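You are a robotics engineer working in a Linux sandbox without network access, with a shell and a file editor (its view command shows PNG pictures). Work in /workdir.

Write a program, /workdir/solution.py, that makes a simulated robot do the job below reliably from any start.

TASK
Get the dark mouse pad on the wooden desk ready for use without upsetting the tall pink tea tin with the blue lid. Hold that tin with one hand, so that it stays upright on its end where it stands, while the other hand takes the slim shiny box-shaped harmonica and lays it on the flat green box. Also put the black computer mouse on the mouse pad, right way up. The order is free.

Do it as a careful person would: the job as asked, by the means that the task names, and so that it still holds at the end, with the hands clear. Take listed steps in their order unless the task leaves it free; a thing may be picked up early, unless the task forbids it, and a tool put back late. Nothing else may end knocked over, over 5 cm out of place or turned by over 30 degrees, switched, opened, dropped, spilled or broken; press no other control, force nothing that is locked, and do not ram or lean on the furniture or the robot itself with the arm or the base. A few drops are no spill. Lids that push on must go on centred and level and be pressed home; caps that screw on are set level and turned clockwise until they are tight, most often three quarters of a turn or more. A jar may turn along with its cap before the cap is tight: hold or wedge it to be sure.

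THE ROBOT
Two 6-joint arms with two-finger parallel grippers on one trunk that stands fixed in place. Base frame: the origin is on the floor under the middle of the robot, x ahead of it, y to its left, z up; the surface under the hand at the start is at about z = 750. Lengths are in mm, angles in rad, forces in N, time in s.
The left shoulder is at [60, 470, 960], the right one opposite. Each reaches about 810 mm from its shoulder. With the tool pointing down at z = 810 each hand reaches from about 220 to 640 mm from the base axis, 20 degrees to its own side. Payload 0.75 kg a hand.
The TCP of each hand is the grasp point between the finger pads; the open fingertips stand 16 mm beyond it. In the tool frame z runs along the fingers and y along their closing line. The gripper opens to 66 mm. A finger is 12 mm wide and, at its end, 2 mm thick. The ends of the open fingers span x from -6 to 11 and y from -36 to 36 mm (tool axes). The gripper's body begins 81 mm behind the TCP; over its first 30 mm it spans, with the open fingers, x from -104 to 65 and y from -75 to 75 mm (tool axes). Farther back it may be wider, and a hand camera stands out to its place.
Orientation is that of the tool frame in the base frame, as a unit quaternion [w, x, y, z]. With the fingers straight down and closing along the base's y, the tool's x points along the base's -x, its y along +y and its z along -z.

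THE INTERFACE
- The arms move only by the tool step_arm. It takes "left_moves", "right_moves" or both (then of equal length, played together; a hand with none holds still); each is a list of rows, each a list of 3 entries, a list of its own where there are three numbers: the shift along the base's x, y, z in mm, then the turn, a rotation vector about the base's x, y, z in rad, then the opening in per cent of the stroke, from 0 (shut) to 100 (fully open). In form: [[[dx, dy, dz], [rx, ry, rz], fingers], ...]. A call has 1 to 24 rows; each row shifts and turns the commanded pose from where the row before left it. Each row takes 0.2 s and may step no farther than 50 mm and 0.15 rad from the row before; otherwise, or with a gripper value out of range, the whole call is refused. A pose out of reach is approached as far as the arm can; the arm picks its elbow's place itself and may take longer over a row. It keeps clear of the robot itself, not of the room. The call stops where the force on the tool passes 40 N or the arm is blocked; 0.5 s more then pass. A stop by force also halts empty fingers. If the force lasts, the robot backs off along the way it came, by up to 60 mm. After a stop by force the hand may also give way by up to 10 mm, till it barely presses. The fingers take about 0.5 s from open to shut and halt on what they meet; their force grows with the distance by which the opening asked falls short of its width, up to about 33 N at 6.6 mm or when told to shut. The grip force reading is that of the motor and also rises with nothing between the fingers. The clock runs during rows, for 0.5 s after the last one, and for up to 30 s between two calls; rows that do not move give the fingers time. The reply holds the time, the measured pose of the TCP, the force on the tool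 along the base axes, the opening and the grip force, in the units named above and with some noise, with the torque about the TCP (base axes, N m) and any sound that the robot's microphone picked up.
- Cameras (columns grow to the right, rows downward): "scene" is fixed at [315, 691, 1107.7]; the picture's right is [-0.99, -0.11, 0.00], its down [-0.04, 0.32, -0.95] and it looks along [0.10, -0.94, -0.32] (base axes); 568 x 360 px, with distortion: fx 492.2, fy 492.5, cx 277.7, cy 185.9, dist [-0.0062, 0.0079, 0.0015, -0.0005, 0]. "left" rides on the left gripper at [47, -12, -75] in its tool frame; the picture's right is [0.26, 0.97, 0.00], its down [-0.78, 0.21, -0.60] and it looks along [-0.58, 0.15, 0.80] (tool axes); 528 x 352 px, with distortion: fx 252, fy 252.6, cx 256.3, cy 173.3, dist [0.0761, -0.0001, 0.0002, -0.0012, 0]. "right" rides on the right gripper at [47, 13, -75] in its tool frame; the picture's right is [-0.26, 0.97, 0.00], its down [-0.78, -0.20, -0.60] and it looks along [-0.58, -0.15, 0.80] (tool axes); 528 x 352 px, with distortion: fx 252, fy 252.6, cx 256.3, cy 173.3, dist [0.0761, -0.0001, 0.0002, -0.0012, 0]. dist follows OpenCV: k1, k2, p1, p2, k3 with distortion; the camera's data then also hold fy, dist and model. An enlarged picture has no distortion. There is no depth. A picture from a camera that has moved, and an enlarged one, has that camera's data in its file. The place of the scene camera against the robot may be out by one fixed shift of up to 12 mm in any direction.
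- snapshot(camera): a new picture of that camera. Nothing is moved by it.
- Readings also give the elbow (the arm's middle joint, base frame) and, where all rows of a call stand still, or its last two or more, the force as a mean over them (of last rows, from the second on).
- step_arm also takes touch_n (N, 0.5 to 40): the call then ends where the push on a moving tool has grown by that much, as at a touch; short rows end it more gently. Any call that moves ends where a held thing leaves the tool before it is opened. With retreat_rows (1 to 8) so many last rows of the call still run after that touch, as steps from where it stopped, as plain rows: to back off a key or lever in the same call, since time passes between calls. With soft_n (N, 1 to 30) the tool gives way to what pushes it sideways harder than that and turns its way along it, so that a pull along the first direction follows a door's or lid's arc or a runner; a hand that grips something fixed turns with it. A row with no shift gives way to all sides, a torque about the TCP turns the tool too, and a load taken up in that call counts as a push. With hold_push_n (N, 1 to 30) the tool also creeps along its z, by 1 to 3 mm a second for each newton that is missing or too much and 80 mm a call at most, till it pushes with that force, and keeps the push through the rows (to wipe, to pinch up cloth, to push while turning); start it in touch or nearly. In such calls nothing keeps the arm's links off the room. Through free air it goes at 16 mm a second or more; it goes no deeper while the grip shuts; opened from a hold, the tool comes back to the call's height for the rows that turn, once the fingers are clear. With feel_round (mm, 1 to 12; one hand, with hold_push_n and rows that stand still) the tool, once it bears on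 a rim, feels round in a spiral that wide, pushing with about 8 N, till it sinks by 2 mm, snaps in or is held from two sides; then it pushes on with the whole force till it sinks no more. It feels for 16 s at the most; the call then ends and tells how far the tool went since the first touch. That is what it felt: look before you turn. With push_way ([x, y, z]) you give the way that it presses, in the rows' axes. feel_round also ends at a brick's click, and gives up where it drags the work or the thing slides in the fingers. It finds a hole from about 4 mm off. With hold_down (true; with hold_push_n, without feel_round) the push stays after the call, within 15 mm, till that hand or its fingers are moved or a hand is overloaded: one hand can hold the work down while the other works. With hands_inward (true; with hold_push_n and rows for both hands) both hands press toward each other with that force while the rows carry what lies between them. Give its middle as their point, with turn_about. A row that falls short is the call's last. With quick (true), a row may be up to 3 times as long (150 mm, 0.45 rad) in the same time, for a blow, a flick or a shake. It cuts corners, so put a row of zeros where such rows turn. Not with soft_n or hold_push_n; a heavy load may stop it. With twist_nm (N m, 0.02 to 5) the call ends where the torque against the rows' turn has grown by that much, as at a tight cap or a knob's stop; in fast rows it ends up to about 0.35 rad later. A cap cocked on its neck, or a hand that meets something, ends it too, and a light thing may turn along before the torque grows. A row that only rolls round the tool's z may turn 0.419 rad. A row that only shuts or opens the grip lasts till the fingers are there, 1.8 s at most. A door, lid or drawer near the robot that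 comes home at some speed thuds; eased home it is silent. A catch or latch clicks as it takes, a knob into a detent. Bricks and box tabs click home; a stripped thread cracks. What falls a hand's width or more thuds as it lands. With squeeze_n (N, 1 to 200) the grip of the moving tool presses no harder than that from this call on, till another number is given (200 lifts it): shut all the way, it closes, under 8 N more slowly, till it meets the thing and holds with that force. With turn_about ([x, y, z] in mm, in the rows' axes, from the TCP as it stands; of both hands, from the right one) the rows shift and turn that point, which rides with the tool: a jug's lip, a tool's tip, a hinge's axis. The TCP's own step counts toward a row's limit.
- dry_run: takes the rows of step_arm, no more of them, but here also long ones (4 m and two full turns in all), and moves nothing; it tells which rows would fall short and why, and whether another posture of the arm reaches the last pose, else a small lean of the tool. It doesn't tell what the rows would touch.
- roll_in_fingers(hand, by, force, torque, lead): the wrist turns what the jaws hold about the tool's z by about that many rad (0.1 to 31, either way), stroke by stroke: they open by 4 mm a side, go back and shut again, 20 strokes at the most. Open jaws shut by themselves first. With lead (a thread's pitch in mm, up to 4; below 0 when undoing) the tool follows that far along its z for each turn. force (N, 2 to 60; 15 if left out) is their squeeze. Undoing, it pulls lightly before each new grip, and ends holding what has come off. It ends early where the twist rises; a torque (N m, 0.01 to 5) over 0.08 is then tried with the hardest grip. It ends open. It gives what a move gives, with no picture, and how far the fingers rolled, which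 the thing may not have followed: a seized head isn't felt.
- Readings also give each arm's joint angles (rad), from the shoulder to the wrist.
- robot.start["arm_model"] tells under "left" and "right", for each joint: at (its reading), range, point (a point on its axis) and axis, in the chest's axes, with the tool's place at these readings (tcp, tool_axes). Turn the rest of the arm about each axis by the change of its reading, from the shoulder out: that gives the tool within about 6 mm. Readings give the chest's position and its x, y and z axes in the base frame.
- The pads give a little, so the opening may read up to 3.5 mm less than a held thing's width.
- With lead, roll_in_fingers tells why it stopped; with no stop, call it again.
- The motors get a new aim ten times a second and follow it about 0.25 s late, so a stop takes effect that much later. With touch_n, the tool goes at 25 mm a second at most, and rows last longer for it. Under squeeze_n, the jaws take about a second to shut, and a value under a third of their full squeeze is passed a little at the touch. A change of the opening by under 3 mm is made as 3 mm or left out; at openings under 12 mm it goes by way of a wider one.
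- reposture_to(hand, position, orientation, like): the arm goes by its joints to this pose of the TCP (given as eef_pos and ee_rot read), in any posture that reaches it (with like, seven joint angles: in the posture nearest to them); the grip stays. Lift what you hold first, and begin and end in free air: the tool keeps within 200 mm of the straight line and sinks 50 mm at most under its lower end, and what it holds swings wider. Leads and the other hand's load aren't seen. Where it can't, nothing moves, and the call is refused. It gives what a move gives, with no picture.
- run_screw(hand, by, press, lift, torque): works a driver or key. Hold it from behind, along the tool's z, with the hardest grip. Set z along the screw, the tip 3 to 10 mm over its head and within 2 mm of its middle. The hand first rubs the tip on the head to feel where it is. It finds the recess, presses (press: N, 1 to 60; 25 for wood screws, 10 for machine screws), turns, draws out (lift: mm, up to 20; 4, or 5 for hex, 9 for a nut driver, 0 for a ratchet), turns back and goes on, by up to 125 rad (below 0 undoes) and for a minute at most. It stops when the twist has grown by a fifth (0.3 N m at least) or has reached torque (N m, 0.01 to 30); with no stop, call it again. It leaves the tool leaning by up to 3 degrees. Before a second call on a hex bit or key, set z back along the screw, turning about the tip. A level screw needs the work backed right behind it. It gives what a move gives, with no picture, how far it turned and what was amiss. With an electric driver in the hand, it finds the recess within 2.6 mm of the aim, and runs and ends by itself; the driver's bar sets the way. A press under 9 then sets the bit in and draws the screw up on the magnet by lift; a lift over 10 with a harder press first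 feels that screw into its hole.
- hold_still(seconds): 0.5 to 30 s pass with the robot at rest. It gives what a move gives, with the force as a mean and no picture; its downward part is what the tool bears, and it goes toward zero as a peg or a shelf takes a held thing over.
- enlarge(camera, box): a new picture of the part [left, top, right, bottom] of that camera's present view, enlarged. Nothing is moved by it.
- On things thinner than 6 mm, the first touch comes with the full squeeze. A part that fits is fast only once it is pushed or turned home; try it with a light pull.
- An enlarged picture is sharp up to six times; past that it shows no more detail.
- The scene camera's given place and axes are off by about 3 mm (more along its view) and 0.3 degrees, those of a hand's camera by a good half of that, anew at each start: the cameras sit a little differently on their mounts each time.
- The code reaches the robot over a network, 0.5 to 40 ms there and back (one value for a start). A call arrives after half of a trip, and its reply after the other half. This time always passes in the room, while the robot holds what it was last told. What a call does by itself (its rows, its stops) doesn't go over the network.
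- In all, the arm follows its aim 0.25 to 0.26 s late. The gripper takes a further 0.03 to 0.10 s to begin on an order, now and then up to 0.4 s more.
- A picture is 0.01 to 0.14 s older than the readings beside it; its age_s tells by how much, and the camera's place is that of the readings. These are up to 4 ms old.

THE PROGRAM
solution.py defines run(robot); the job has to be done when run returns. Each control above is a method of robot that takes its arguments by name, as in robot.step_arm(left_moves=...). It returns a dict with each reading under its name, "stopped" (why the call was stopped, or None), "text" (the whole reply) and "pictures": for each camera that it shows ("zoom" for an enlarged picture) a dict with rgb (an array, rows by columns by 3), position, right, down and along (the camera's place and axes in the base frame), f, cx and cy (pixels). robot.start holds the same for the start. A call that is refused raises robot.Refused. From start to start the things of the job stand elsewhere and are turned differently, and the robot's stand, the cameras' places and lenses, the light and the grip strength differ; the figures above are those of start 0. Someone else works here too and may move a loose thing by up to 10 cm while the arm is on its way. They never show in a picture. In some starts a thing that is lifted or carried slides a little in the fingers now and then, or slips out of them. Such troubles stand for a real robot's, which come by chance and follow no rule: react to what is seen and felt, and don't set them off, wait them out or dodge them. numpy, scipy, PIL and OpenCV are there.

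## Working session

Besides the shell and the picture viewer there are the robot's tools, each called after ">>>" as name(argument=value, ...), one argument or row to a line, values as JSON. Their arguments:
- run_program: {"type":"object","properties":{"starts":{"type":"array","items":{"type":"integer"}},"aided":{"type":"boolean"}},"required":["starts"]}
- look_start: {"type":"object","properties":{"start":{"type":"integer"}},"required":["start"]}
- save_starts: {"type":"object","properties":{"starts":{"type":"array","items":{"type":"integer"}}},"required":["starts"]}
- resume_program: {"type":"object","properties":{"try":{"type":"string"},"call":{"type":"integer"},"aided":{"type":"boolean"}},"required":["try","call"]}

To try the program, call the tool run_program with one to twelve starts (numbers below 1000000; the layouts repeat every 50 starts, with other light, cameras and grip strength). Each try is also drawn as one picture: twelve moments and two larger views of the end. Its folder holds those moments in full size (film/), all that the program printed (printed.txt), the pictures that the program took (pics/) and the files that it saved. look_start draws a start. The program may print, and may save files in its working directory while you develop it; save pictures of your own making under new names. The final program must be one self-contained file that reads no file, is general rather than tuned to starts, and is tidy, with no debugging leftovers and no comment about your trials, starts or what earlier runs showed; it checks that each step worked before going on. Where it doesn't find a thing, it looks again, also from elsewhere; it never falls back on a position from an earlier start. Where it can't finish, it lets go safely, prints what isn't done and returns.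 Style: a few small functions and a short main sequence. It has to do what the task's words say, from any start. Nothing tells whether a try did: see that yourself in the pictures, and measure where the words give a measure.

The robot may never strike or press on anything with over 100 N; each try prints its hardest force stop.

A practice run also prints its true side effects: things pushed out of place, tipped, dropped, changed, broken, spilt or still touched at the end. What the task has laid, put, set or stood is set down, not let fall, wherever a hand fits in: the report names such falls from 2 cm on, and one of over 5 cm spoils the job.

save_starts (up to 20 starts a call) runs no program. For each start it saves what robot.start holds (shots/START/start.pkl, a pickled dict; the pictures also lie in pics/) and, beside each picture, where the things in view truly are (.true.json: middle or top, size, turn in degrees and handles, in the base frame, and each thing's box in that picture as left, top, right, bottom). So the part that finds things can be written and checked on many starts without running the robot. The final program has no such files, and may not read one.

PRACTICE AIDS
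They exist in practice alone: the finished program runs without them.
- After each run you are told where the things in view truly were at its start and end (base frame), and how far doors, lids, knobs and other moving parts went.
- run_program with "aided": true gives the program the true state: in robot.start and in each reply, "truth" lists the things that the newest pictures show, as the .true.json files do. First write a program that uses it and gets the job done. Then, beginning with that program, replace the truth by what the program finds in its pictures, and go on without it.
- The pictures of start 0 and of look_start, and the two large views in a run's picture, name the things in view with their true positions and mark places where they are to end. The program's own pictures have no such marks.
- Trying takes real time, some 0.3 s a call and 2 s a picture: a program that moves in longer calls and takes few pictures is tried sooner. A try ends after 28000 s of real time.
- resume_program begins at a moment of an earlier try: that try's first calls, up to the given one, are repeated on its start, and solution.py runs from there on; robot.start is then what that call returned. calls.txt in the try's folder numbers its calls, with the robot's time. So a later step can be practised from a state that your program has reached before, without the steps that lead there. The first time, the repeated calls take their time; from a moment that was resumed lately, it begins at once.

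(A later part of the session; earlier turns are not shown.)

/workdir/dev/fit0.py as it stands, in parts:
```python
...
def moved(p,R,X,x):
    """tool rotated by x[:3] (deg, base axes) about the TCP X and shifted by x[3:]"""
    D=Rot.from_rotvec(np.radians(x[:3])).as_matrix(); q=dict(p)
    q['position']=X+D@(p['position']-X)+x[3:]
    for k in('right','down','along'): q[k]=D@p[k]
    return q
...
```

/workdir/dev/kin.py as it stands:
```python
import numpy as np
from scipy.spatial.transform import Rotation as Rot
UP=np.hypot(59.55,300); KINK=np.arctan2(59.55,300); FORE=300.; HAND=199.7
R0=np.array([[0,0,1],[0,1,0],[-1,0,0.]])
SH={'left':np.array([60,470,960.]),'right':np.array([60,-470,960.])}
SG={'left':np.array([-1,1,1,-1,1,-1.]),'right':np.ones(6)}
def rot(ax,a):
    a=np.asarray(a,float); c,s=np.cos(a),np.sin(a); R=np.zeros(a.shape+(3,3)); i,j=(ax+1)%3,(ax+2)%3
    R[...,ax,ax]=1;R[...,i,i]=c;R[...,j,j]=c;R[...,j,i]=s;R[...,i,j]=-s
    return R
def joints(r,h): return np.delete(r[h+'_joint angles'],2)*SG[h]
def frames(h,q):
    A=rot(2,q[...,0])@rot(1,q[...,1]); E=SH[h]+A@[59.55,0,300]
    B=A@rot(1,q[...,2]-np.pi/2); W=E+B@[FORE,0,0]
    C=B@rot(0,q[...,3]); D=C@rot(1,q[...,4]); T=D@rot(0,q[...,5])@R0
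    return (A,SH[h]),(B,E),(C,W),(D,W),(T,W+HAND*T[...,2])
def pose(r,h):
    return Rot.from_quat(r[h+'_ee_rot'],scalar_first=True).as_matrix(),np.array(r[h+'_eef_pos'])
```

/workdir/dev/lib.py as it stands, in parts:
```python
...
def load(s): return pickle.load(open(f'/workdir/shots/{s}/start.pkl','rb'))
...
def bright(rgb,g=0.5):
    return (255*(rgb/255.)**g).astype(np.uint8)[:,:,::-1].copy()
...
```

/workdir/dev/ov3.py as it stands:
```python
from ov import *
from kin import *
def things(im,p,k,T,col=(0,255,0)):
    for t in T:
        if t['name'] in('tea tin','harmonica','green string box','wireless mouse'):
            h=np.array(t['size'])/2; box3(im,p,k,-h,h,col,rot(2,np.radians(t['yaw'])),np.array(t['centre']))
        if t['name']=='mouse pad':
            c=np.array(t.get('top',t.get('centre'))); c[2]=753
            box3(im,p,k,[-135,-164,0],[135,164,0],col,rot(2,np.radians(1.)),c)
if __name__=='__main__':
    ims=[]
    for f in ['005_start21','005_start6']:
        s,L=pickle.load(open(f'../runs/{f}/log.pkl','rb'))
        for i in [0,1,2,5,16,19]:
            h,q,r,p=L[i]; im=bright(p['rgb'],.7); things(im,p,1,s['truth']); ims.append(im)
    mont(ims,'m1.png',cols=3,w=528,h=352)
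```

```bash
cd /workdir; cat dev/plan0.py; cat solution.py; cat dev/gt.py
```

```text
import numpy as np
from kin import *
LO=np.array([-2.9,-1.7,0.55,-2.6,0.25,-2.95]); HI=np.array([2.9,1.18,3.0,2.6,2.12,2.95])
def ik(h,R,p):
    w=p-HAND*R[...,2]-SH[h]
    r=np.hypot(w[...,0],w[...,1]); d=np.hypot(r,w[...,2])
    with np.errstate(invalid='ignore'):
        a=np.arccos((UP**2+d*d-FORE**2)/(2*UP*d)); b=np.arccos((UP**2+FORE**2-d*d)/(2*UP*FORE))
    q1=np.arctan2(w[...,1],w[...,0]); q2=np.arctan2(r,w[...,2])-a-KINK; q3=b*0+np.pi/2+KINK+np.pi-b-0*q2
    q3=np.pi-b+KINK
    B=rot(2,q1)@rot(1,q2+q3-np.pi/2); M=np.swapaxes(B,-1,-2)@R@R0.T
    return np.stack([q1,q2,q3,np.arctan2(M[...,1,0],-M[...,2,0]),np.arccos(np.clip(M[...,0,0],-1,1)),np.arctan2(M[...,0,1],M[...,0,2])],-1)
def chain(link,a,b,r,n): return [(link,*c,r) for c in np.linspace(a,b,n)]
BALLS=np.array(chain(0,(0,0,90),(0,0,300),32,7)+chain(0,(55,-25,300),(55,25,300),36,3)
 +chain(1,(40,-15,0),(40,15,0),34,2)+chain(1,(80,0,0),(200,0,0),28,5)+chain(2,(-75,0,0),(0,0,0),38,4)
 +chain(3,(20,0,15),(50,0,15),40,2)+chain(4,(0,0,-120),(-45,0,-125),26,3)+chain(4,(-85,-10,-115),(-85,10,-115),32,2)
 +chain(4,(-5,-58,-95),(-5,58,-95),22,6)+chain(4,(22,-58,-95),(22,58,-95),22,6)+chain(4,(55,-12,-85),(55,12,-85),16,2)
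 +chain(4,(2,-45,-62),(2,-42,-30),22,3)+chain(4,(2,45,-62),(2,42,-30),22,3)+chain(4,(2,-38,-12),(2,-34,9),8,3)+chain(4,(2,38,-12),(2,34,9),8,3))
def balls(h,q):
    F=frames(h,q); k=BALLS[:,0].astype(int)
    R=np.stack([f[0] for f in F],-3)[...,k,:,:]; o=np.stack([np.broadcast_to(f[1],F[4][1].shape) for f in F],-2)[...,k,:]
    return o+np.einsum('...ij,...j->...i',R,BALLS[:,1:4])
BOXES=np.array([[[-172,-620,750],[250,-343,1148]],[[172,-108,875],[230,455,1215]],[[125,-30,1205],[230,390,1265]],[[-45,165,750],[85,490,790]],[[200,-108,750],[400,455,900]]],float)
RODS=[((225,-250,750),(225,-250,1000),42),((-207,205,1000),(-225,188,920),42),((-225,188,920),(-238,180,855),26),((-190,226,905),(-150,272,905),28),((-150,272,905),(85,516,1000),30),((5,430,1010),(70,500,1050),36),((85,516,1000),(225,660,815),35)]
def boxd(P,lo,hi):
    d=np.maximum(lo-P,P-hi); return np.linalg.norm(np.maximum(d,0),axis=-1)+np.minimum(d.max(-1),0)
def rodd(P,a,b,r):
    a=np.array(a,float);b=np.array(b,float); t=np.clip((P-a)@(b-a)/((b-a)@(b-a)),0,1)
    return np.linalg.norm(P-a-t[...,None]*(b-a),axis=-1)-r
def clearance(h,q,pad,tin=None,other=None,floor=750):
    P=balls(h,q); Q=P-np.r_[pad,0]
    d=[boxd(Q,*b) for b in BOXES]+[rodd(Q,*r) for r in RODS]+[P[...,2]-floor,boxd(P,[-400,-900,700],[175,900,835])]
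    if tin is not None: d.append(boxd((P-np.r_[tin[:2],0])@rot(2,tin[2]),[-26,-26,750],[26,26,855])-14)
    if other is not None: d.append((np.linalg.norm(P[...,None,:]-other,axis=-1)-BALLS[:,4]).min(-1))
    c=(np.min(d,0)-BALLS[:,4]).min(-1)
    ok=((q>LO)&(q<HI)).all(-1)
    return np.where(ok,c,-999)
def seg(a,b,step=0.04): return np.linspace(a,b,int(np.abs(b-a).max()/step)+2)
def route(a,b,clear,need=20,seed=0):
    rng=np.random.default_rng(seed); need=min(need,clear(a)-1,clear(b)-1)
    free=lambda u,v: clear(seg(u,v)).min()>=need
    if free(a,b): return [a,b]
    trees=[[[a]],[[b]]]
    for i in range(3000):
        t,u=trees[i%2],trees[1-i%2]
        q=np.clip(a+(b-a)*rng.random()+rng.normal(0,.5,6),LO+.01,HI-.01)
        near=min(t,key=lambda p:np.abs(p[-1]-q).sum()); S=seg(near[-1],q); bad=np.flatnonzero(clear(S)<need); k=(bad[0] if len(bad) else len(S))-2
        if k<1: continue
        new=near+[S[k]]; t.append(new)
        o=min(u,key=lambda p:np.abs(p[-1]-S[k]).sum())
        if free(S[k],o[-1]):
            path=new+o[::-1]; path=path if i%2==0 else path[::-1]
            for _ in range(60):
                m,n=sorted(rng.uniform(0,len(path)-1,2)); I,J=int(m),int(n)
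                if I==J: continue
                x=path[I]+(m-I)*(path[I+1]-path[I]); y=path[J]+(n-J)*(path[J+1]-path[J])
                if free(x,y): path=path[:I+1]+[x,y]+path[J+1:]
            return path
class Arm:
    def __init__(s,robot,h):
        s.robot,s.h=robot,h; s.R,s.p=pose(robot.start,h); s.grip=100; s.last=robot.start
    def q(s): return ik(s.h,s.R,s.p)
    def rows(s,poses,mm=30,rad=.12):
        rows=[]
        for R,p in poses:
            d=p-s.p; w=Rot.from_matrix(R@s.R.T).as_rotvec(); n=int(max(np.linalg.norm(d)/mm,np.linalg.norm(w)/rad))+1
            rows+=[[(d/n).tolist(),(w/n).tolist(),s.grip]]*n; s.R,s.p=R,p
        return rows
    def go(s,poses,mm=30,**k):
        rows=s.rows(poses,mm)
        for i in range(0,len(rows),24):
            s.last=s.robot.step_arm(**{s.h+'_moves':rows[i:i+24]},**k)
            if s.last['stopped']:
                print('STOP',s.last['stopped'][:90],np.round(joints(s.last,s.h),2),s.last[s.h+'_wrist_force']); s.R,s.p=pose(s.last,s.h); break
        return s.last
    def travel(s,path):
        Q=np.vstack([seg(a,b,.01) for a,b in zip(path,path[1:])]); R,p=frames(s.h,Q)[4]
        t=np.r_[0,np.cumsum(np.maximum(np.linalg.norm(np.diff(p,axis=0),axis=1)/27,np.abs(np.diff(Q,axis=0)).sum(1)/.11))]
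        k=np.searchsorted(t,np.linspace(0,t[-1],int(t[-1])+2)[1:]).clip(0,len(Q)-1)
        return s.go(list(zip(R[k],p[k])))
DOWN=np.diag([-1.,1,-1])
def tool(yaw,tilt=0,azim=0):
    """tool turned by yaw about the vertical, then tilted so that it points toward azim"""
    yaw,tilt,azim=np.broadcast_arrays(yaw,tilt,azim)
    return rot(2,azim)@rot(1,-tilt)@rot(2,yaw-azim)@DOWN
CAM={'right':(np.array([47,13,-75.]),np.array([[-.26,.97,0],[-.78,-.2,-.6],[-.58,-.15,.8]])),'left':(np.array([47,-12,-75.]),np.array([[.26,.97,0],[-.78,.21,-.6],[-.58,.15,.8]]))}
import numpy as np, pickle, sys
sys.path.insert(0,'/workdir/dev')
from plan0 import *
from lib import proj
np.set_printoptions(precision=2,suppress=True,linewidth=200)
def run(robot):
    s=robot.start; T={t['name']:t for t in s['truth']}
    pad=np.array(T['mouse pad'].get('top',T['mouse pad'].get('centre'))[:2]); tin=np.r_[T['tea tin']['centre'][:2],np.radians(T['tea tin']['yaw'])]
    A={h:Arm(robot,h) for h in SH}; log=[]; zooms=[]; rng=np.random.default_rng(1)
    def go(h,q):
        o='left' if h=='right' else 'right'; ob=balls(o,A[o].q())
        for k in range(3):
            path=route(A[h].q(),q,lambda q:clearance(h,q,pad,tin,ob,790),25)
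            if path is None: print('no path'); return False
            if not A[h].travel(path)['stopped']: return True
    p=s['pictures']['scene']
    def zoom(X,half):
        uv,z=proj(p,np.array(X,float)); h=half*p['f']/z[0]; w=h*568/360
        u,v=uv[0]; u=np.clip(u,w,568-w); v=np.clip(v,h,360-h)
        return robot.enlarge(camera='scene',box=[int(u-w),int(v-h),int(u+w),int(v+h)])['pictures']['zoom']
    go('left',np.array([.2,-.7,2.1,0,1.6,0.]))
    if p['along'][2]<-.9:
        go('right',np.array([1.5,-.9,2.2,0,1.6,0.]))
        for v in range(80,289,52):
            for u in range(110,450,85):
                zooms.append(robot.enlarge(camera='scene',box=[u,v,u+114,v+72])['pictures']['zoom'])
    else:
        X=np.array([290,-120,950.]); v=X+[0,0,70]-p['position']; v/=np.linalg.norm(v)
        z=np.array([0,0,-1.]); z-=v*(v@z); z/=np.linalg.norm(z); w=np.cross(z,v)
        for R,g in((np.c_[-v,-w,z],100),(np.c_[w,-v,z],100),(np.c_[-v,-w,z],0)):
            A['right'].grip=g; q=ik('right',R,X); print(q,clearance('right',q,pad,tin)); go('right',q); r=robot.hold_still(seconds=.5)
            zooms.append((r,zoom(X-R[:,2]*90,135),zoom(X-R[:,2]*40,70)))
    A['right'].grip=100
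    h='right'; ob=balls('left',A['left'].q()); k=0
    while k<22:
        R=tool(rng.uniform(-3.2,3.2),rng.uniform(0,.9),rng.uniform(-1.5,2)); c,ax=CAM[h]
        look=R@(ax[2]-.3*ax[1]); look/=np.linalg.norm(look)
        if look[2]>-.7: continue
        X=np.r_[pad+[rng.uniform(-130,50),rng.uniform(-250,0)],753]-look*rng.uniform(200,380)-R@c
        q=ik(h,R,X)
        if not (clearance(h,q,pad,tin,ob,790)>25 and q[2]>.7): continue
        if not go(h,q): continue
        k+=1; r=robot.hold_still(seconds=.5); pic=robot.snapshot(camera=h)['pictures'][h]
        Rm,pm=pose(r,h); print(q,'dp',np.round(pm-X,1),'dq',np.round(np.degrees(joints(r,h)-q),1),r[h+'_mean force'])
        log.append((h,q,r,pic))
    pickle.dump((s,log),open('log.pkl','wb')); pickle.dump(zooms,open('zooms.pkl','wb'))
from fit0 import *
Z=np.load('/workdir/dev/ref.npz')
def hp(rgb,m,s1,s2):
    g=np.log(rgb[...,:2].astype(np.float32).sum(2)+12); m=m.astype(np.float32)
    b=lambda s: cv2.GaussianBlur(g*m,(0,0),s)/(cv2.GaussianBlur(m,(0,0),s)+1e-4)
    d=(b(s1)-b(s2))*m; n=np.sqrt(cv2.GaussianBlur(d*d,(0,0),s2*1.5)/(cv2.GaussianBlur(m,(0,0),s2*1.5)+1e-4)+.015**2)
    return d/n*m
REF={s:hp(Z['R'],Z['M'],s,s*4) for s in (6,4,2.5,1.5)}
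def hullmask(m,p,P):
    uv,z=proj(p,P)
    if (z>20).all() and np.abs(uv).max()<5000: cv2.fillConvexPoly(m,cv2.convexHull(uv.astype(np.int32)),0)
def corners(lo,hi): return np.array([[(lo,hi)[(i>>j)&1][j] for j in range(3)] for i in range(8)],float)
def truepose(h,r,p,T,x0=np.zeros(6)):
    R,X=pose(r,h); T={t['name']:t for t in T}; pad=np.array(T['mouse pad'].get('top',T['mouse pad'].get('centre')))[:2]
    U,V=np.meshgrid(np.arange(720.)-420,np.arange(480.)-260); zz=750+3*((abs(V)<137)&(abs(U)<166)); P=np.stack([V+pad[0],U+pad[1],zz],-1)
    x=np.array(x0,float); pr=np.array([4,4,4,12,12,12.])
    for it,s in enumerate([6,6,6,6,4,4,4,4,2.5,2.5,2.5,2.5,1.5,1.5,1.5,1.5,1.5]):
        q=moved(p,R,X,x); m=mask(h,r[h+'_grip_width']<30)
        for n in('tea tin','harmonica','green string box','wireless mouse'):
            t=T[n]; hh=np.array(t['size'])/2+8; hullmask(m,q,corners(-hh,hh)@rot(2,np.radians(t['yaw'])).T+t['centre'])
        hullmask(m,q,corners([180,-300,750],[270,-200,1020])+np.r_[pad,0])
        uv,z=proj(q,P.reshape(-1,3)); uv=uv.reshape(480,720,2).astype(np.float32); z=z.reshape(480,720)
        ok=(cv2.remap(m.astype(np.float32),uv,None,1)>.99)&(z>60)&(z/np.linalg.norm(P-q['position'],axis=-1)>.55)&Z['M']
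        I=hp(cv2.remap(p['rgb'],uv,None,1),ok,s,s*4); F=hp(Z['R'],ok,s,s*4)
        gy,gx=np.gradient((I+F)/2); ok=cv2.erode(ok.astype(np.uint8),np.ones((5,5)))>0; ok[1::2]=0; ok[:,1::2]=0
        Q=P[ok]; d=Q-q['position']; J=[]
        for k in range(6):
            e=np.eye(3)[k%3]; v=np.cross(e,Q-X-x[3:])*np.pi/180 if k<3 else np.broadcast_to(e,Q.shape)
            v=v-d*(v[:,2]/d[:,2])[:,None]; J.append(v[:,1]*gx[ok]+v[:,0]*gy[ok])
        J=np.array(J).T; e=(I-F)[ok]; w=1/(1+e*e)/(s*s*4)
        Hs=J.T@(J*w[:,None])+np.diag(1/pr**2); x=x+1.3*np.linalg.solve(Hs,J.T@(w*e)-x/pr**2)
    return x,np.corrcoef(I[ok],F[ok])[0,1],np.sqrt(np.diag(np.linalg.inv(Hs)))
if __name__=='__main__':
  for f in sys.argv[1:]:
    s,L=pickle.load(open(f'../runs/{f}/log.pkl','rb')); out=[];ims=[]
    for i,(h,q,r,p) in enumerate(L):
        x0,sc=fitpose(h,r,p,s['truth'],r[h+'_grip_width']<30)
        x,c,sd=max([truepose(h,r,p,s['truth'],x) for x in (x0,out[-1][0] if out else np.zeros(6))],key=lambda a:a[1]); out.append((x,c,sd)); R,X=pose(r,h); q=joints(r,h)
        F=frames(h,q); ax=np.array([F[1][0][:,1],F[1][0][:,0],F[2][0][:,1],F[3][0][:,0]])
        print(h[0],i,q[1:],'rot',x[:3],'pos',x[3:].round(1),'j456',np.linalg.solve(ax[1:].T,x[:3]).round(1),'%.2f sd %.2f %.1f'%(c,sd[:3].max(),sd[3:].max()))
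    pickle.dump(out,open(f'../runs/{f}/fit.pkl','wb'))
```

View /workdir/start0/pics/000_scene.png

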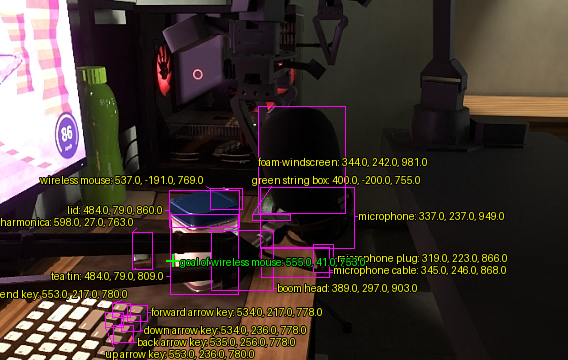

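```bash
cd /workdir/dev; cat mont.py fit0.py feas.py summ.py ref.py; python summ.py; python - <<'E'
import numpy as np,cv2,pickle
from lib import *
Z=np.load('ref.npz'); print(Z['R'].shape,Z['R'].dtype)
cv2.imwrite('m1.png',cv2.resize(bright(np.clip(Z['R'],0,255)),None,fx=1.6,fy=1.6))
s,L=pickle.load(open('../runs/007_start6/log.pkl','rb'))
ims=[bright(l[3]['rgb'],.7) for l in L[:9]]
cv2.imwrite('m2.png',np.vstack([np.hstack(ims[i*3:i*3+3]) for i in range(3)]))
E
```

```text
import sys,cv2,numpy as np,os
def mont(files,out,cols=3,w=568,h=360,labels=None):
    ims=[]
    for i,f in enumerate(files):
        im=cv2.imread(f) if isinstance(f,str) else f
        im=cv2.resize(im,(w,h),interpolation=cv2.INTER_AREA if im.shape[1]>w else cv2.INTER_CUBIC)
        cv2.putText(im,(labels[i] if labels else f if isinstance(f,str) else str(i)),(3,14),0,0.45,(0,255,255),1)
        ims.append(im)
    while len(ims)%cols: ims.append(np.zeros_like(ims[0]))
    cv2.imwrite(out,np.vstack([np.hstack(ims[i:i+cols]) for i in range(0,len(ims),cols)]))
if __name__=='__main__':
    mont(sys.argv[2:],sys.argv[1])
from ov3 import *
from scipy.optimize import least_squares
np.set_printoptions(precision=2,suppress=True,linewidth=200)
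FING={'right':[[(0,200),(170,122),(194,140),(160,352),(0,352)],[(328,80),(528,80),(528,352),(465,352),(330,125)]],
      'left':[[(0,82),(182,82),(182,125),(50,352),(0,352)],[(342,128),(528,215),(528,352),(350,352),(322,150)]]}
def mask(h,closed):
    m=np.ones((352,528),np.uint8)
    if closed: cv2.fillPoly(m,[np.array([(0,200),(120,130),(250,100),(420,110),(528,170),(528,352),(0,352)])],0)
    else:
        for P in FING[h]: cv2.fillPoly(m,[np.array(P)],0)
    return m
def moved(p,R,X,x):
    """tool rotated by x[:3] (deg, base axes) about the TCP X and shifted by x[3:]"""
    D=Rot.from_rotvec(np.radians(x[:3])).as_matrix(); q=dict(p)
    q['position']=X+D@(p['position']-X)+x[3:]
    for k in('right','down','along'): q[k]=D@p[k]
    return q
def rect(c,hx,hy,yaw,z,step=8,gap=12):
    P=[];N=[]
    for n,a,b in(((1,0),hx,hy),((-1,0),hx,hy),((0,1),hy,hx),((0,-1),hy,hx)):
        n=np.array(n,float);t=np.array([-n[1],n[0]])
        for s in np.arange(-b+gap,b-gap+.1,step): P.append(n*a+t*s);N.append(n)
    R=rot(2,yaw)[:2,:2]; P=np.array(P)@R.T+c[:2];N=np.array(N)@R.T
    return np.c_[P,np.full(len(P),z)],np.c_[N,np.zeros(len(P))]
def samp(im,uv):
    s=uv.shape[:-1]; u=uv.reshape(-1,s[-1],2).astype(np.float32)
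    return cv2.remap(im,u,None,cv2.INTER_LINEAR,borderMode=cv2.BORDER_CONSTANT,borderValue=0).reshape(s+im.shape[2:])
def fitpose(h,r,p,T,closed):
    R,X=pose(r,h); m=mask(h,closed).astype(np.float32)
    T={t['name']:t for t in T}; c=np.array(T['mouse pad'].get('top',T['mouse pad'].get('centre')))
    P,N=rect(c,135,164,np.radians(PY),752)
    b=T['green string box']; P2,N2=rect(np.array(b['centre']),52.5,52.5,np.radians(b['yaw']),758,5,6)
    rgb=p['rgb'].astype(np.float32); f=np.log(np.maximum(rgb[...,0]-.6*rgb[...,2],0)+10); g=-np.clip((rgb[...,1]-rgb[...,0])/(rgb[...,1]+rgb[...,0]+10),-.25,.1)*4
    K=np.r_[np.zeros(len(P)),np.ones(len(P2))].astype(bool); P=np.vstack([P,P2]);N=np.vstack([N,N2])
    def score(x,d,F):
        q=moved(p,R,X,x); u,z=proj(q,P); n=proj(q,P+N)[0]-u; n/=np.linalg.norm(n,axis=1)[:,None]
        uv=np.stack([u+d*n,u-d*n]); v=samp(F,uv); ok=(v[...,2].min(0)>.99)&(z>50)
        e=np.where(K,v[0,:,1]-v[1,:,1],v[0,:,0]-v[1,:,0])
        return (np.clip(e,-.5,.8)*ok).sum()-.5*((x/[3,3,3,6,6,6])**2).sum()*.5
    rng=np.random.default_rng(0); x=np.zeros(6); C=np.diag([3,3,3,6,6,6.])**2
    for d in [10,10,10,7,7,7,5,5,5,3,3,3,3,2,2,2,2,1.5,1.5,1.5,1.2,1.2,1.2,1.2,1.2,1.2]:
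        F=np.dstack([cv2.GaussianBlur(f,(0,0),d*.6),cv2.GaussianBlur(g,(0,0),d*.6),m])
        S=rng.multivariate_normal(x,C,200); sc=np.array([score(s,d,F) for s in S]); E=S[np.argsort(-sc)[:25]]
        C=.35*C+.65*((E-x).T@(E-x)/len(E)); x=E.mean(0)
    return x,score(x,1.2,F)
PY=0.7
if __name__=='__main__':
  for f in sys.argv[1:]:
    s,L=pickle.load(open(f'../runs/{f}/log.pkl','rb')); out=[];ims=[]
    for i,(h,q,r,p) in enumerate(L):
        x,sc=fitpose(h,r,p,s['truth'],r[h+'_grip_width']<30); out.append(x); R,X=pose(r,h); q=joints(r,h)
        F=frames(h,q); ax=np.array([F[1][0][:,1],F[1][0][:,0],F[2][0][:,1],F[3][0][:,0]])
        print(h[0],i,q,'rot',x[:3],'pos',x[3:],'j456',np.linalg.solve(ax[1:].T,x[:3]),int(sc))
        im=bright(p['rgb'],.7); things(im,moved(p,R,X,x),1,s['truth']); ims.append(im)
    pickle.dump(out,open(f'../runs/{f}/fit.pkl','wb')); mont(ims,f'fit_{f}.png',cols=6,w=330,h=220)
from plan0 import *
from lib import *
np.set_printoptions(precision=2,suppress=True,linewidth=200)
def grasps(c,yaw,pit,rol):
    F,P,Rr=[a.ravel() for a in np.meshgrid([0,np.pi],np.radians(pit),np.radians(rol))]
    # long axis along yaw
    R=rot(2,yaw)@rot(0,Rr)@rot(1,P)@rot(2,F)@DOWN
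    return R,np.broadcast_to(c,(len(R),3)),np.degrees(np.c_[F,P,Rr])
if __name__=='__main__':
  for s in STARTS:
    T=truth(s); pad=padxy(s); tin=np.r_[T['tea tin']['centre'][:2],np.radians(T['tea tin']['yaw'])]
    m=T['wireless mouse']; yaw=np.radians(m['yaw']+90); c=np.array(m['centre'])-25*np.array([np.cos(yaw),np.sin(yaw),0]); c[2]=774
    out='%2d mouse %s yaw %4d'%(s,np.array(m['centre'][:2])-pad,m['yaw'])
    for rl in (0,10,20):
        R,p,par=grasps(c,yaw,np.arange(-55,56,5),np.unique([-rl,0,rl])); q=ik('right',R,p); cl=clearance('right',q,pad,tin,None,700)
        sc=np.minimum(cl,30)-np.abs(par[:,1])*.1; i=np.argmax(sc); out+=' |%4d %s q3 %.2f'%(cl[i],par[i].astype(int),q[i,2])
    m=T['harmonica']; yaw=np.radians(m['yaw']); c=np.array(m['centre']); c[2]=772; out+='  HAR'
    for rl in (0,15,30):
        R,p,par=grasps(c,yaw,np.arange(-60,61,5),np.unique([-rl,0,rl])); q=ik('right',R,p); cl=clearance('right',q,pad,tin,None,700)
        sc=np.minimum(cl,30)-np.abs(par[:,1])*.1+np.minimum(np.nan_to_num(q[:,2]),.9)*30; i=np.argmax(sc); out+=' |%4d %s q3 %.2f'%(cl[i],par[i].astype(int),q[i,2])
    print(out)
import pickle,json,glob,os
import numpy as np
for s in sorted(int(x) for x in os.listdir('shots')):
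    d=pickle.load(open(f'shots/{s}/start.pkl','rb'))
    T={}
    for c in ['scene','left','right']:
        for t in json.load(open(f'shots/{s}/pics/000_{c}.true.json'))['things']:
            T[t['name']]=t
    def f(n):
        t=T.get(n)
        if not t: return 'none'
        c=t.get('centre',t.get('top'))
        return '%4d %4d %3d y%4d'%(*c,t.get('yaw',0))
    print('%2d'%s,'| tin',f('tea tin'),'| har',f('harmonica'),'| box',f('green string box'),'| mouse',f('wireless mouse'),'| pad',f('mouse pad'),'| foam',f('foam windscreen'))
print()
for s in sorted(int(x) for x in os.listdir('shots')):
    d=pickle.load(open(f'shots/{s}/start.pkl','rb'))
    T={}
    for c in ['scene','left','right']:
        for t in json.load(open(f'shots/{s}/pics/000_{c}.true.json'))['things']:
            T[t['name']]=t
    print(s,d['left_eef_pos'],d['right_eef_pos'],d['chest position'],d['pictures']['scene']['position'],d['pictures']['scene']['along'],[T[n]['size'] for n in ['tea tin','lid','harmonica','green string box','wireless mouse','mouse pad'] if n in T], len(T))
from fit0 import *
O=np.load('ortho_raw.npy'); g=np.log(O[...,0]+8)
def edge(p0,p1,n):
    pts=[]
    for p in np.linspace(p0,p1,25):
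        t=np.arange(-8,8.1,.25); v=samp(g,(p+t[:,None]*n)[None])[0]; d=np.gradient(v); i=np.argmax(d); pts.append(p+t[i]*np.array(n))
    vx,vy,x,y=cv2.fitLine(np.float32(pts),cv2.DIST_HUBER,0,.01,.01).ravel(); return np.array([vy,-vx,vx*y-vy*x])
L=[edge((540,230),(850,226),(0,-1)),edge((1176,245),(1178,390),(1,0)),edge((540,777),(850,773),(0,1)),edge((513,260),(519,690),(-1,0))]
L[1]=np.cross([1176.3,300,1],[1176.3+.0138*400,700,1])
C=np.array([np.cross(L[i],L[(i+1)%4]) for i in range(4)]); C=C[:,:2]/C[:,2:]; print(C)
W=np.array([[-135,164],[135,164],[135,-164],[-135,-164]])@rot(2,np.radians(.8))[:2,:2].T
# reference grid: 1 px per mm, column = y+420, row = x+260
A=cv2.estimateAffine2D(np.float32(C),np.float32(np.c_[W[:,1]+420,W[:,0]+260]),method=cv2.LMEDS)[0]
A=np.linalg.lstsq(np.c_[C,np.ones(4)],np.c_[W[:,1]+420,W[:,0]+260],rcond=None); print(A[:2]); A=A[0].T
M=np.ones(O.shape[:2],np.uint8); M[O.sum(2)<1]=0
for P in ([(165,20),(455,20),(455,315),(165,315)],[(320,345),(470,345),(500,560),(460,620),(350,610)],[(515,590),(670,440),(725,490),(570,655)],[(860,215),(1000,260),(1110,290),(1110,500),(860,500)],[(1160,390),(1440,390),(1440,760),(1160,760)],[(0,0),(140,0),(140,940),(0,940)],[(290,820),(450,820),(450,940),(290,940)],[(0,0),(1440,0),(1440,95),(1280,45),(215,15),(205,120),(0,120)]): cv2.fillPoly(M,[np.array(P)],0)
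R=cv2.warpAffine(cv2.GaussianBlur(O,(0,0),.8),A,(720,480)); M=cv2.warpAffine(M.astype(np.float32),A,(720,480))>.99
np.savez('ref.npz',R=R,M=M)
(480, 720, 3) float32Traceback (most recent call last):
  File "/workdir/dev/summ.py", line 3, in <module>
    for s in sorted(int(x) for x in os.listdir('shots')):
                                    ~~~~~~~~~~^^^^^^^^^
FileNotFoundError: [Errno 2] No such file or directory: 'shots'
```

View /workdir/dev/m1.png

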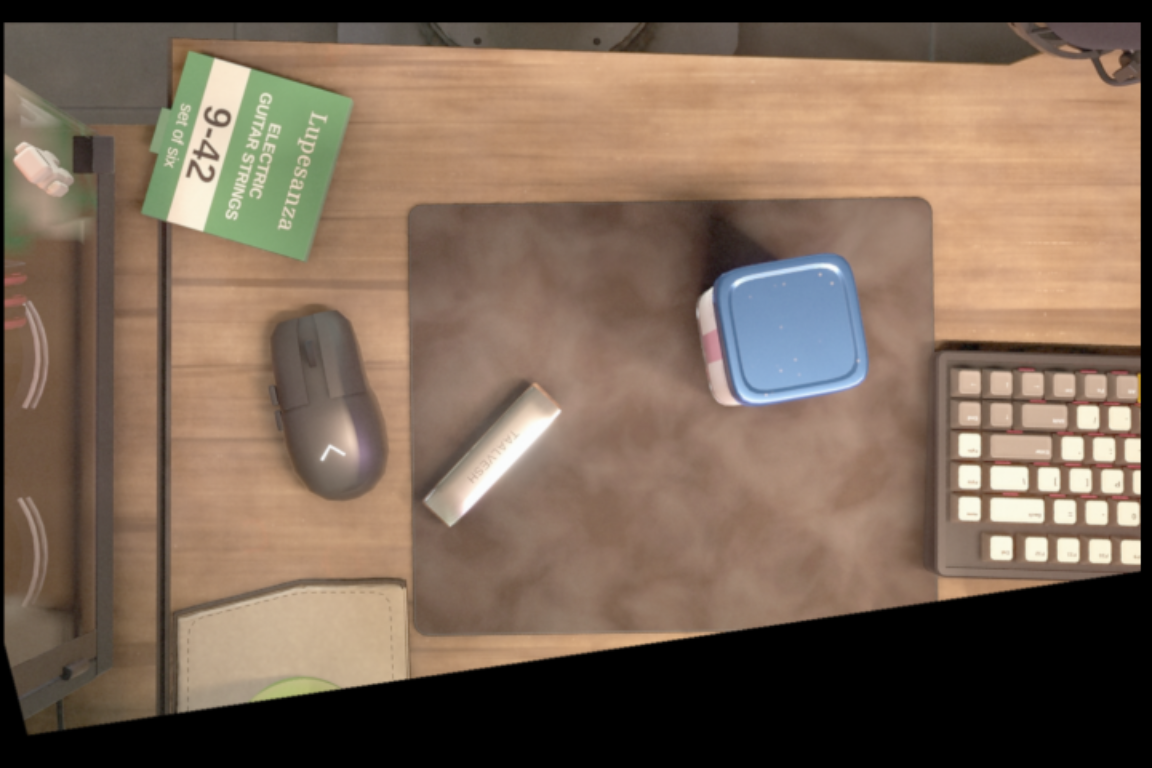

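View /workdir/dev/m2.png

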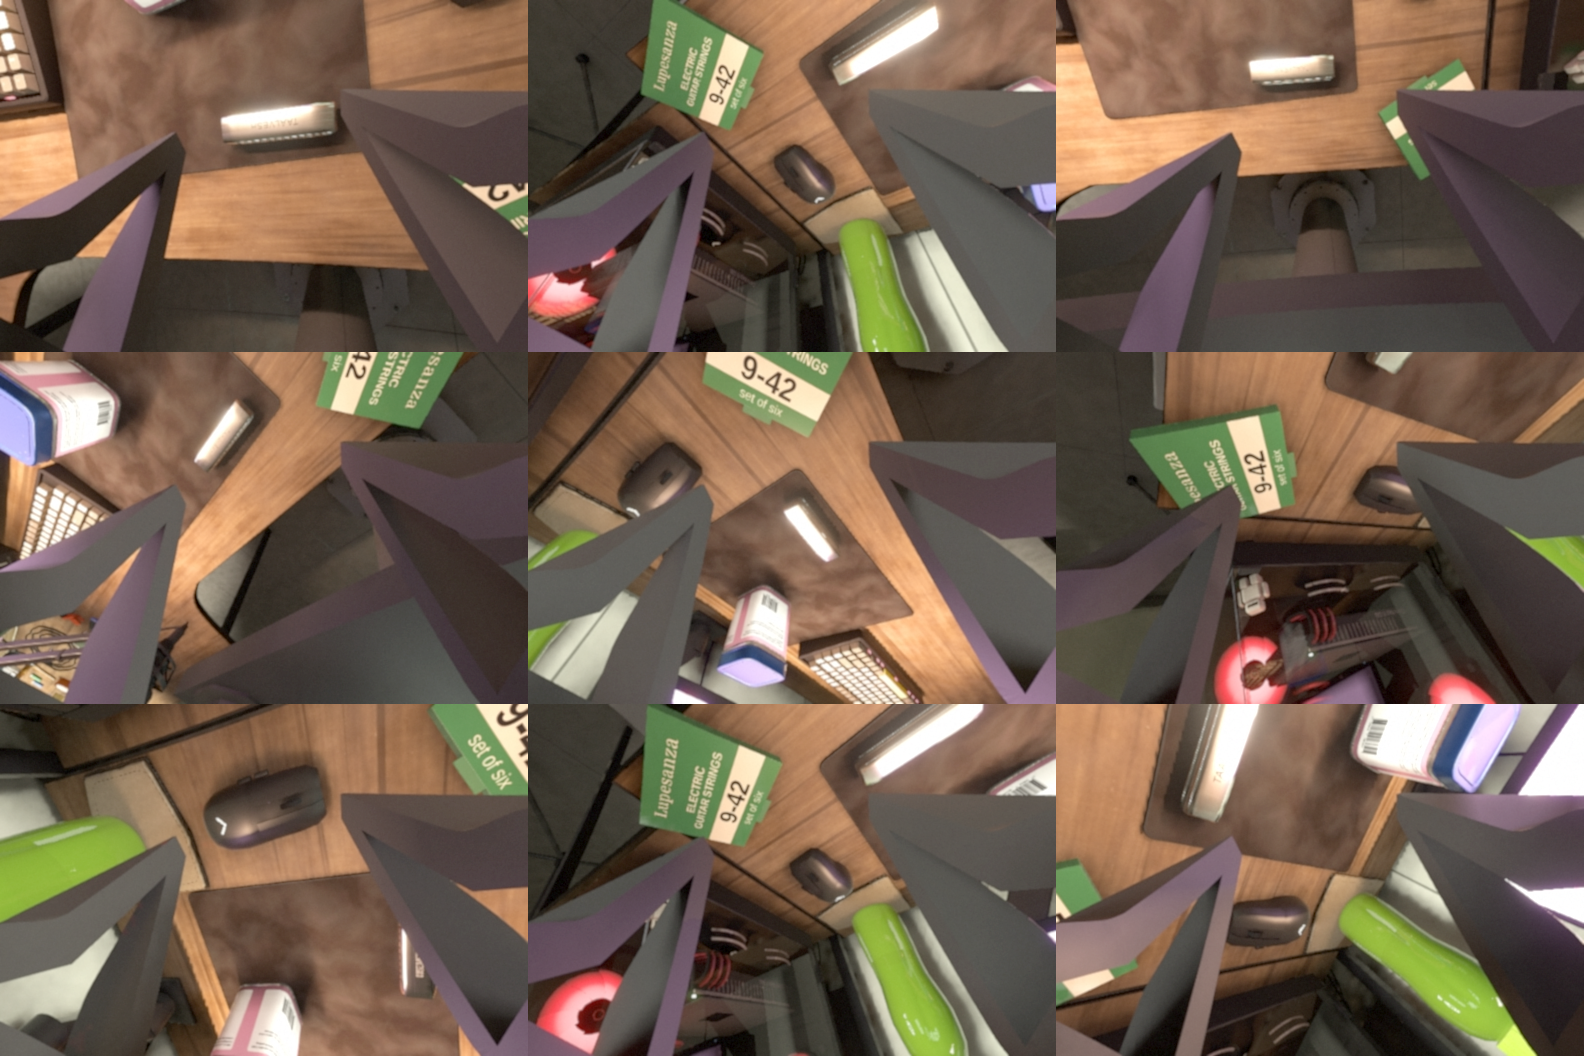

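```bash
cd /workdir; python dev/summ.py | head -37 | cut -c1-150; cd dev; cat > fitj.py <<'E'
from fit0 import *
from plan0 import *
for f in ['007_start21','007_start6']:
    s,L=pickle.load(open(f'../runs/{f}/log.pkl','rb')); F=pickle.load(open(f'../runs/{f}/fit.pkl','rb'))
    D=[]
    for (h,qc,r,p),(x,c,sd) in zip(L,F):
        if c<.75: continue
        R,X=pose(r,h); q=joints(r,h); m=moved(p,R,X,x)
        Rc=np.array([m['right'],m['down'],m['along']]).T
        Rc0=np.array([p['right'],p['down'],p['along']]).T
        D.append((q,R,X,R.T@Rc0,R.T@(p['position']-X),Rc,m['position'],sd,qc))
    def res(v,full=False):
        out=[]
        for q,R,X,Rm,pm,Rc,pc,sd,qc in D:
            R0_,X0=frames('right',q)[4]; Fr=frames('right',q)
            dq=np.radians(v[:6]).copy()
            lever=lambda j,pts: sum(w*np.hypot(*(P-SH['right'])[:2])-w*np.hypot(*(Fr[j][1]-SH['right'])[:2]) for w,P in pts)/500
            G=X0-100*R0_[:,2]
            dq[1]+=np.radians(v[12])*lever(0,[(1,G),(.8,Fr[1][1])]); dq[2]+=np.radians(v[13])*lever(1,[(1,G)])
            dq+=np.radians(v[14:20])*np.tanh((qc-q)/.01)
            R1,X1=frames('right',q+dq)[4]
            Rt=R1@R0_.T@R; Xt=X+X1-X0
            Rp=Rt@Rot.from_rotvec(np.radians(v[6:9])).as_matrix()@Rm; pp=Xt+Rt@(pm+v[9:12])
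            e=np.degrees(Rot.from_matrix(Rc@Rp.T).as_rotvec())
            # error at the seen spot
            S=pc+Rc[:,2]*(753-pc[2])/Rc[2,2]
            out.append(np.r_[e,pc-pp+np.cross(np.radians(e),S-pc)])
        out=np.array(out)
        if full: return out
        return np.r_[(out/[.3,.3,.3,1,1,1.5]).ravel(),v/PR]
    for name,PR in [('joints',[3]*6+[1e-3]*14),('+mount',[3]*6+[.3]*3+[2]*3+[1e-3]*8),('+sag',[3]*6+[.3]*3+[2]*3+[2,2]+[1e-3]*6),('+backlash',[3]*6+[.3]*3+[2]*3+[2,2]+[1]*6)]:
        PR=np.array(PR,float); o=least_squares(res,np.zeros(20),loss='soft_l1'); e=res(o.x,1)
        print(f,name,len(D),o.x,'\n   rms',e.std(0),'max',np.abs(e).max(0))
E
python fitj.py
```

```text
 0 | tin  484   79 809 y  43 | har  598   27 763 y -70 | box  400 -200 755 y -90 | mouse  537 -191 769 y -45 | pad  555   41 753 y -90 | foam  344  24
 1 | tin  482  124 809 y 108 | har  448    1 763 y 143 | box  349 -170 755 y   2 | mouse  480 -158 769 y 167 | pad none | foam  294  292 981 y 136
 3 | tin  577  169 809 y 159 | har  550   21 763 y-173 | box  311 -147 755 y  89 | mouse  438 -147 769 y 177 | pad  505   91 753 y -90 | foam  294  29
 4 | tin  575  231 809 y  -5 | har  447   53 763 y  -7 | box  324  -90 755 y  -6 | mouse  499  -92 769 y  67 | pad  505  141 753 y -90 | foam none
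 5 | tin  490  169 809 y -83 | har  431   11 763 y -79 | box  326 -186 755 y 177 | mouse  477 -148 769 y 136 | pad  505   91 753 y -90 | foam  294  29
 6 | tin  622  103 809 y-175 | har  455    4 763 y  88 | box  373 -170 755 y 119 | mouse  575 -150 769 y  95 | pad  555   91 753 y -90 | foam none
 7 | tin  520  188 809 y-107 | har  544   92 763 y  -2 | box  358 -186 755 y -89 | mouse  514 -162 769 y -66 | pad  505   91 753 y -90 | foam  294  29
10 | tin  488  140 809 y -44 | har  471   27 763 y  52 | box  363 -161 755 y -13 | mouse  487 -150 769 y  14 | pad  505   91 753 y -90 | foam  294  29
11 | tin  489  169 809 y -37 | har  544   80 763 y-170 | box  317 -184 755 y-178 | mouse  556 -145 769 y   4 | pad  505   91 753 y -90 | foam  294  29
12 | tin  497  141 809 y -87 | har  541   46 763 y 166 | box  373 -165 755 y  83 | mouse  565 -145 769 y -55 | pad none | foam  344  292 981 y 136
13 | tin  616  179 809 y 107 | har  452    3 763 y -71 | box  397 -157 755 y-148 | mouse  602 -149 769 y 177 | pad  555   91 753 y -90 | foam none
14 | tin  539  110 809 y 178 | har  389   67 763 y -89 | box  350 -150 755 y -90 | mouse  475 -144 769 y-177 | pad  505   91 753 y -90 | foam  294  29
15 | tin  572  210 809 y -74 | har  459  141 763 y  23 | box  426 -111 755 y   5 | mouse  563 -118 769 y  61 | pad  555  141 753 y -90 | foam  344  34
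16 | tin  430   84 809 y  55 | har  505  -75 763 y-175 | box  331 -198 755 y  88 | mouse  532 -219 769 y  35 | pad  505   41 753 y -90 | foam  294  24
17 | tin  410  159 809 y 160 | har  513   46 763 y -55 | box  323 -151 755 y -27 | mouse  536 -143 769 y  17 | pad  505   91 753 y -90 | foam  294  29
18 | tin  451  249 809 y -19 | har  501  126 763 y-113 | box  350  -50 755 y -90 | mouse  516  -44 769 y -32 | pad  505  191 753 y -90 | foam  294  39
19 | tin  448  150 809 y-145 | har  448   14 763 y 141 | box  322 -185 755 y-179 | mouse  479 -148 769 y-172 | pad  505   91 753 y -90 | foam  294  29
20 | tin  561  175 809 y  63 | har  569   28 763 y 130 | box  391 -159 755 y-144 | mouse  622 -150 769 y 177 | pad  555   91 753 y -90 | foam  344  29
21 | tin  457  146 809 y-170 | har  529  -22 763 y -43 | box  344 -175 755 y -16 | mouse  500 -124 769 y 103 | pad  505   91 753 y -90 | foam  294  29
22 | tin  588  180 809 y -17 | har  481    8 763 y 111 | box  381 -159 755 y-103 | mouse  529 -176 769 y -88 | pad  555   91 753 y -90 | foam none
23 | tin  565  159 809 y  58 | har  471    3 763 y -76 | box  354 -180 755 y -78 | mouse  532 -165 769 y  94 | pad  505   91 753 y -90 | foam none
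26 | tin  541  176 809 y -19 | har  550  -18 763 y 137 | box  330 -172 755 y -67 | mouse  481 -176 769 y -67 | pad  505   91 751 y -89 | foam  294  29
27 | tin  424   47 809 y -27 | har  560   56 763 y  -4 | box  338 -143 755 y -83 | mouse  517 -125 769 y -77 | pad  505   91 751 y -89 | foam  294  29
28 | tin  562  147 809 y -37 | har  433  146 763 y-121 | box  365 -177 755 y  -7 | mouse  512 -166 769 y -52 | pad  505   91 753 y -90 | foam none
29 | tin  404   51 809 y  99 | har  547   60 763 y 124 | box  359 -161 755 y 114 | mouse  534 -177 769 y -89 | pad  505   91 751 y -89 | foam  294  29
30 | tin  490  191 809 y 176 | har  408   11 763 y  75 | box  368 -149 755 y-173 | mouse  538 -169 769 y 100 | pad  505   91 753 y -90 | foam  294  29
31 | tin  513   49 809 y   5 | har  490  -56 763 y 105 | box  418 -224 755 y   8 | mouse  595 -229 769 y-172 | pad  555   41 753 y -90 | foam  344  24
32 | tin  573  104 809 y -86 | har  408  146 763 y 171 | box  334 -180 755 y  -4 | mouse  507 -181 769 y  52 | pad  505   91 753 y -90 | foam  294  29
33 | tin  628  171 809 y-166 | har  508   48 763 y  11 | box  393 -108 755 y -81 | mouse  555 -131 769 y  74 | pad  555  141 753 y -90 | foam  346  34
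34 | tin  569  217 809 y-109 | har  446  116 763 y  24 | box  391 -112 755 y 145 | mouse  565 -114 769 y 172 | pad  505  141 753 y -90 | foam  294  34
35 | tin  496  179 809 y-140 | har  384   41 763 y -92 | box  320 -180 755 y-173 | mouse  471 -172 769 y 113 | pad  505   91 753 y -90 | foam  294  29
36 | tin  440  193 809 y  41 | har  444   64 763 y 154 | box  335 -110 755 y-162 | mouse  493 -140 769 y  73 | pad none | foam  294  342 981 y 136
37 | tin  551  135 809 y-146 | har  481  -39 763 y -40 | box  429 -172 755 y  97 | mouse  579 -170 769 y  86 | pad none | foam none
38 | tin  468  182 809 y  53 | har  551  -35 763 y   2 | box  380 -184 755 y  97 | mouse  531 -141 769 y 125 | pad  555   91 753 y -90 | foam  344  29
39 | tin  521   92 809 y-172 | har  397   -5 763 y  67 | box  375 -150 755 y  11 | mouse  528 -183 769 y -61 | pad none | foam none

0 [390.1, 149.3, 970.3] [322.7, -144.8, 1050.5] [-0.0, 0.2, 959.8] [ 315.   691.  1107.7] [ 0.1043 -0.941  -0.3221] [[74.0, 74.0, 113.0], [82.0, 82.0,
007_start21 joints 21 [ 2.02 -0.36  0.61 -3.27 -2.92  3.02  0.   -0.   -0.   -0.   -0.   -0.    0.    0.    0.   -0.    0.   -0.   -0.   -0.  ] 
   rms [0.28 0.44 0.12 2.72 3.35 2.23] max [0.49 1.19 0.35 5.97 5.6  4.37]
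007_start21 +mount 21 [ 2.18 -0.21  0.66 -3.37 -2.99  3.33  0.08 -0.32 -0.   -2.87  0.8  -0.24  0.   -0.    0.   -0.    0.    0.    0.    0.  ] 
   rms [0.17 0.47 0.07 0.85 1.25 1.26] max [0.46 1.12 0.18 1.96 2.95 3.23]
007_start21 +sag 21 [ 2.19 -0.92  0.85 -3.4  -3.02  3.35  0.08 -0.29 -0.   -3.01  0.87 -0.09  0.49 -0.17  0.   -0.    0.    0.   -0.    0.  ] 
   rms [0.2  0.46 0.08 0.84 1.08 1.23] max [0.51 1.09 0.18 2.1  2.28 2.63]
007_start21 +backlash 21 [ 2.18 -0.88  0.9  -3.39 -3.    3.29  0.03 -0.36  0.   -2.79  0.84 -0.2   0.44 -0.23  0.14 -0.02  0.1   0.21  0.11  0.24] 
   rms [0.2  0.44 0.12 0.76 1.06 1.11] max [0.55 1.06 0.29 2.32 2.76 2.52]
007_start6 joints 22 [-0.68  0.2  -0.19  0.91  1.19  1.42  0.   -0.    0.   -0.   -0.   -0.    0.    0.    0.   -0.   -0.   -0.    0.   -0.  ] 
   rms [0.16 0.23 0.08 1.4  1.6  0.8 ] max [0.49 0.66 0.27 3.18 3.71 2.03]
007_start6 +mount 22 [-0.74  0.26 -0.31  0.98  1.27  1.22  0.12 -0.01  0.02 -1.23 -0.83 -0.38 -0.    0.   -0.   -0.   -0.    0.   -0.   -0.  ] 
   rms [0.13 0.23 0.07 0.71 0.81 0.65] max [0.33 0.76 0.19 1.85 2.5  1.87]
007_start6 +sag 22 [-0.74  0.49 -0.82  0.99  1.28  1.21  0.12 -0.01  0.02 -1.23 -0.83 -0.23 -0.18  0.82 -0.   -0.   -0.    0.    0.   -0.  ] 
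   rms [0.14 0.23 0.07 0.65 0.82 0.56] max [0.32 0.77 0.19 1.7  2.39 1.84]
007_start6 +backlash 22 [-0.74  0.5  -0.87  0.96  1.28  1.27  0.12 -0.    0.02 -1.65 -0.53 -0.18 -0.2   0.91 -0.14 -0.03 -0.07 -0.07 -0.02 -0.15] 
   rms [0.14 0.23 0.08 0.6  0.69 0.57] max [0.29 0.77 0.18 1.82 2.16 1.92]
```

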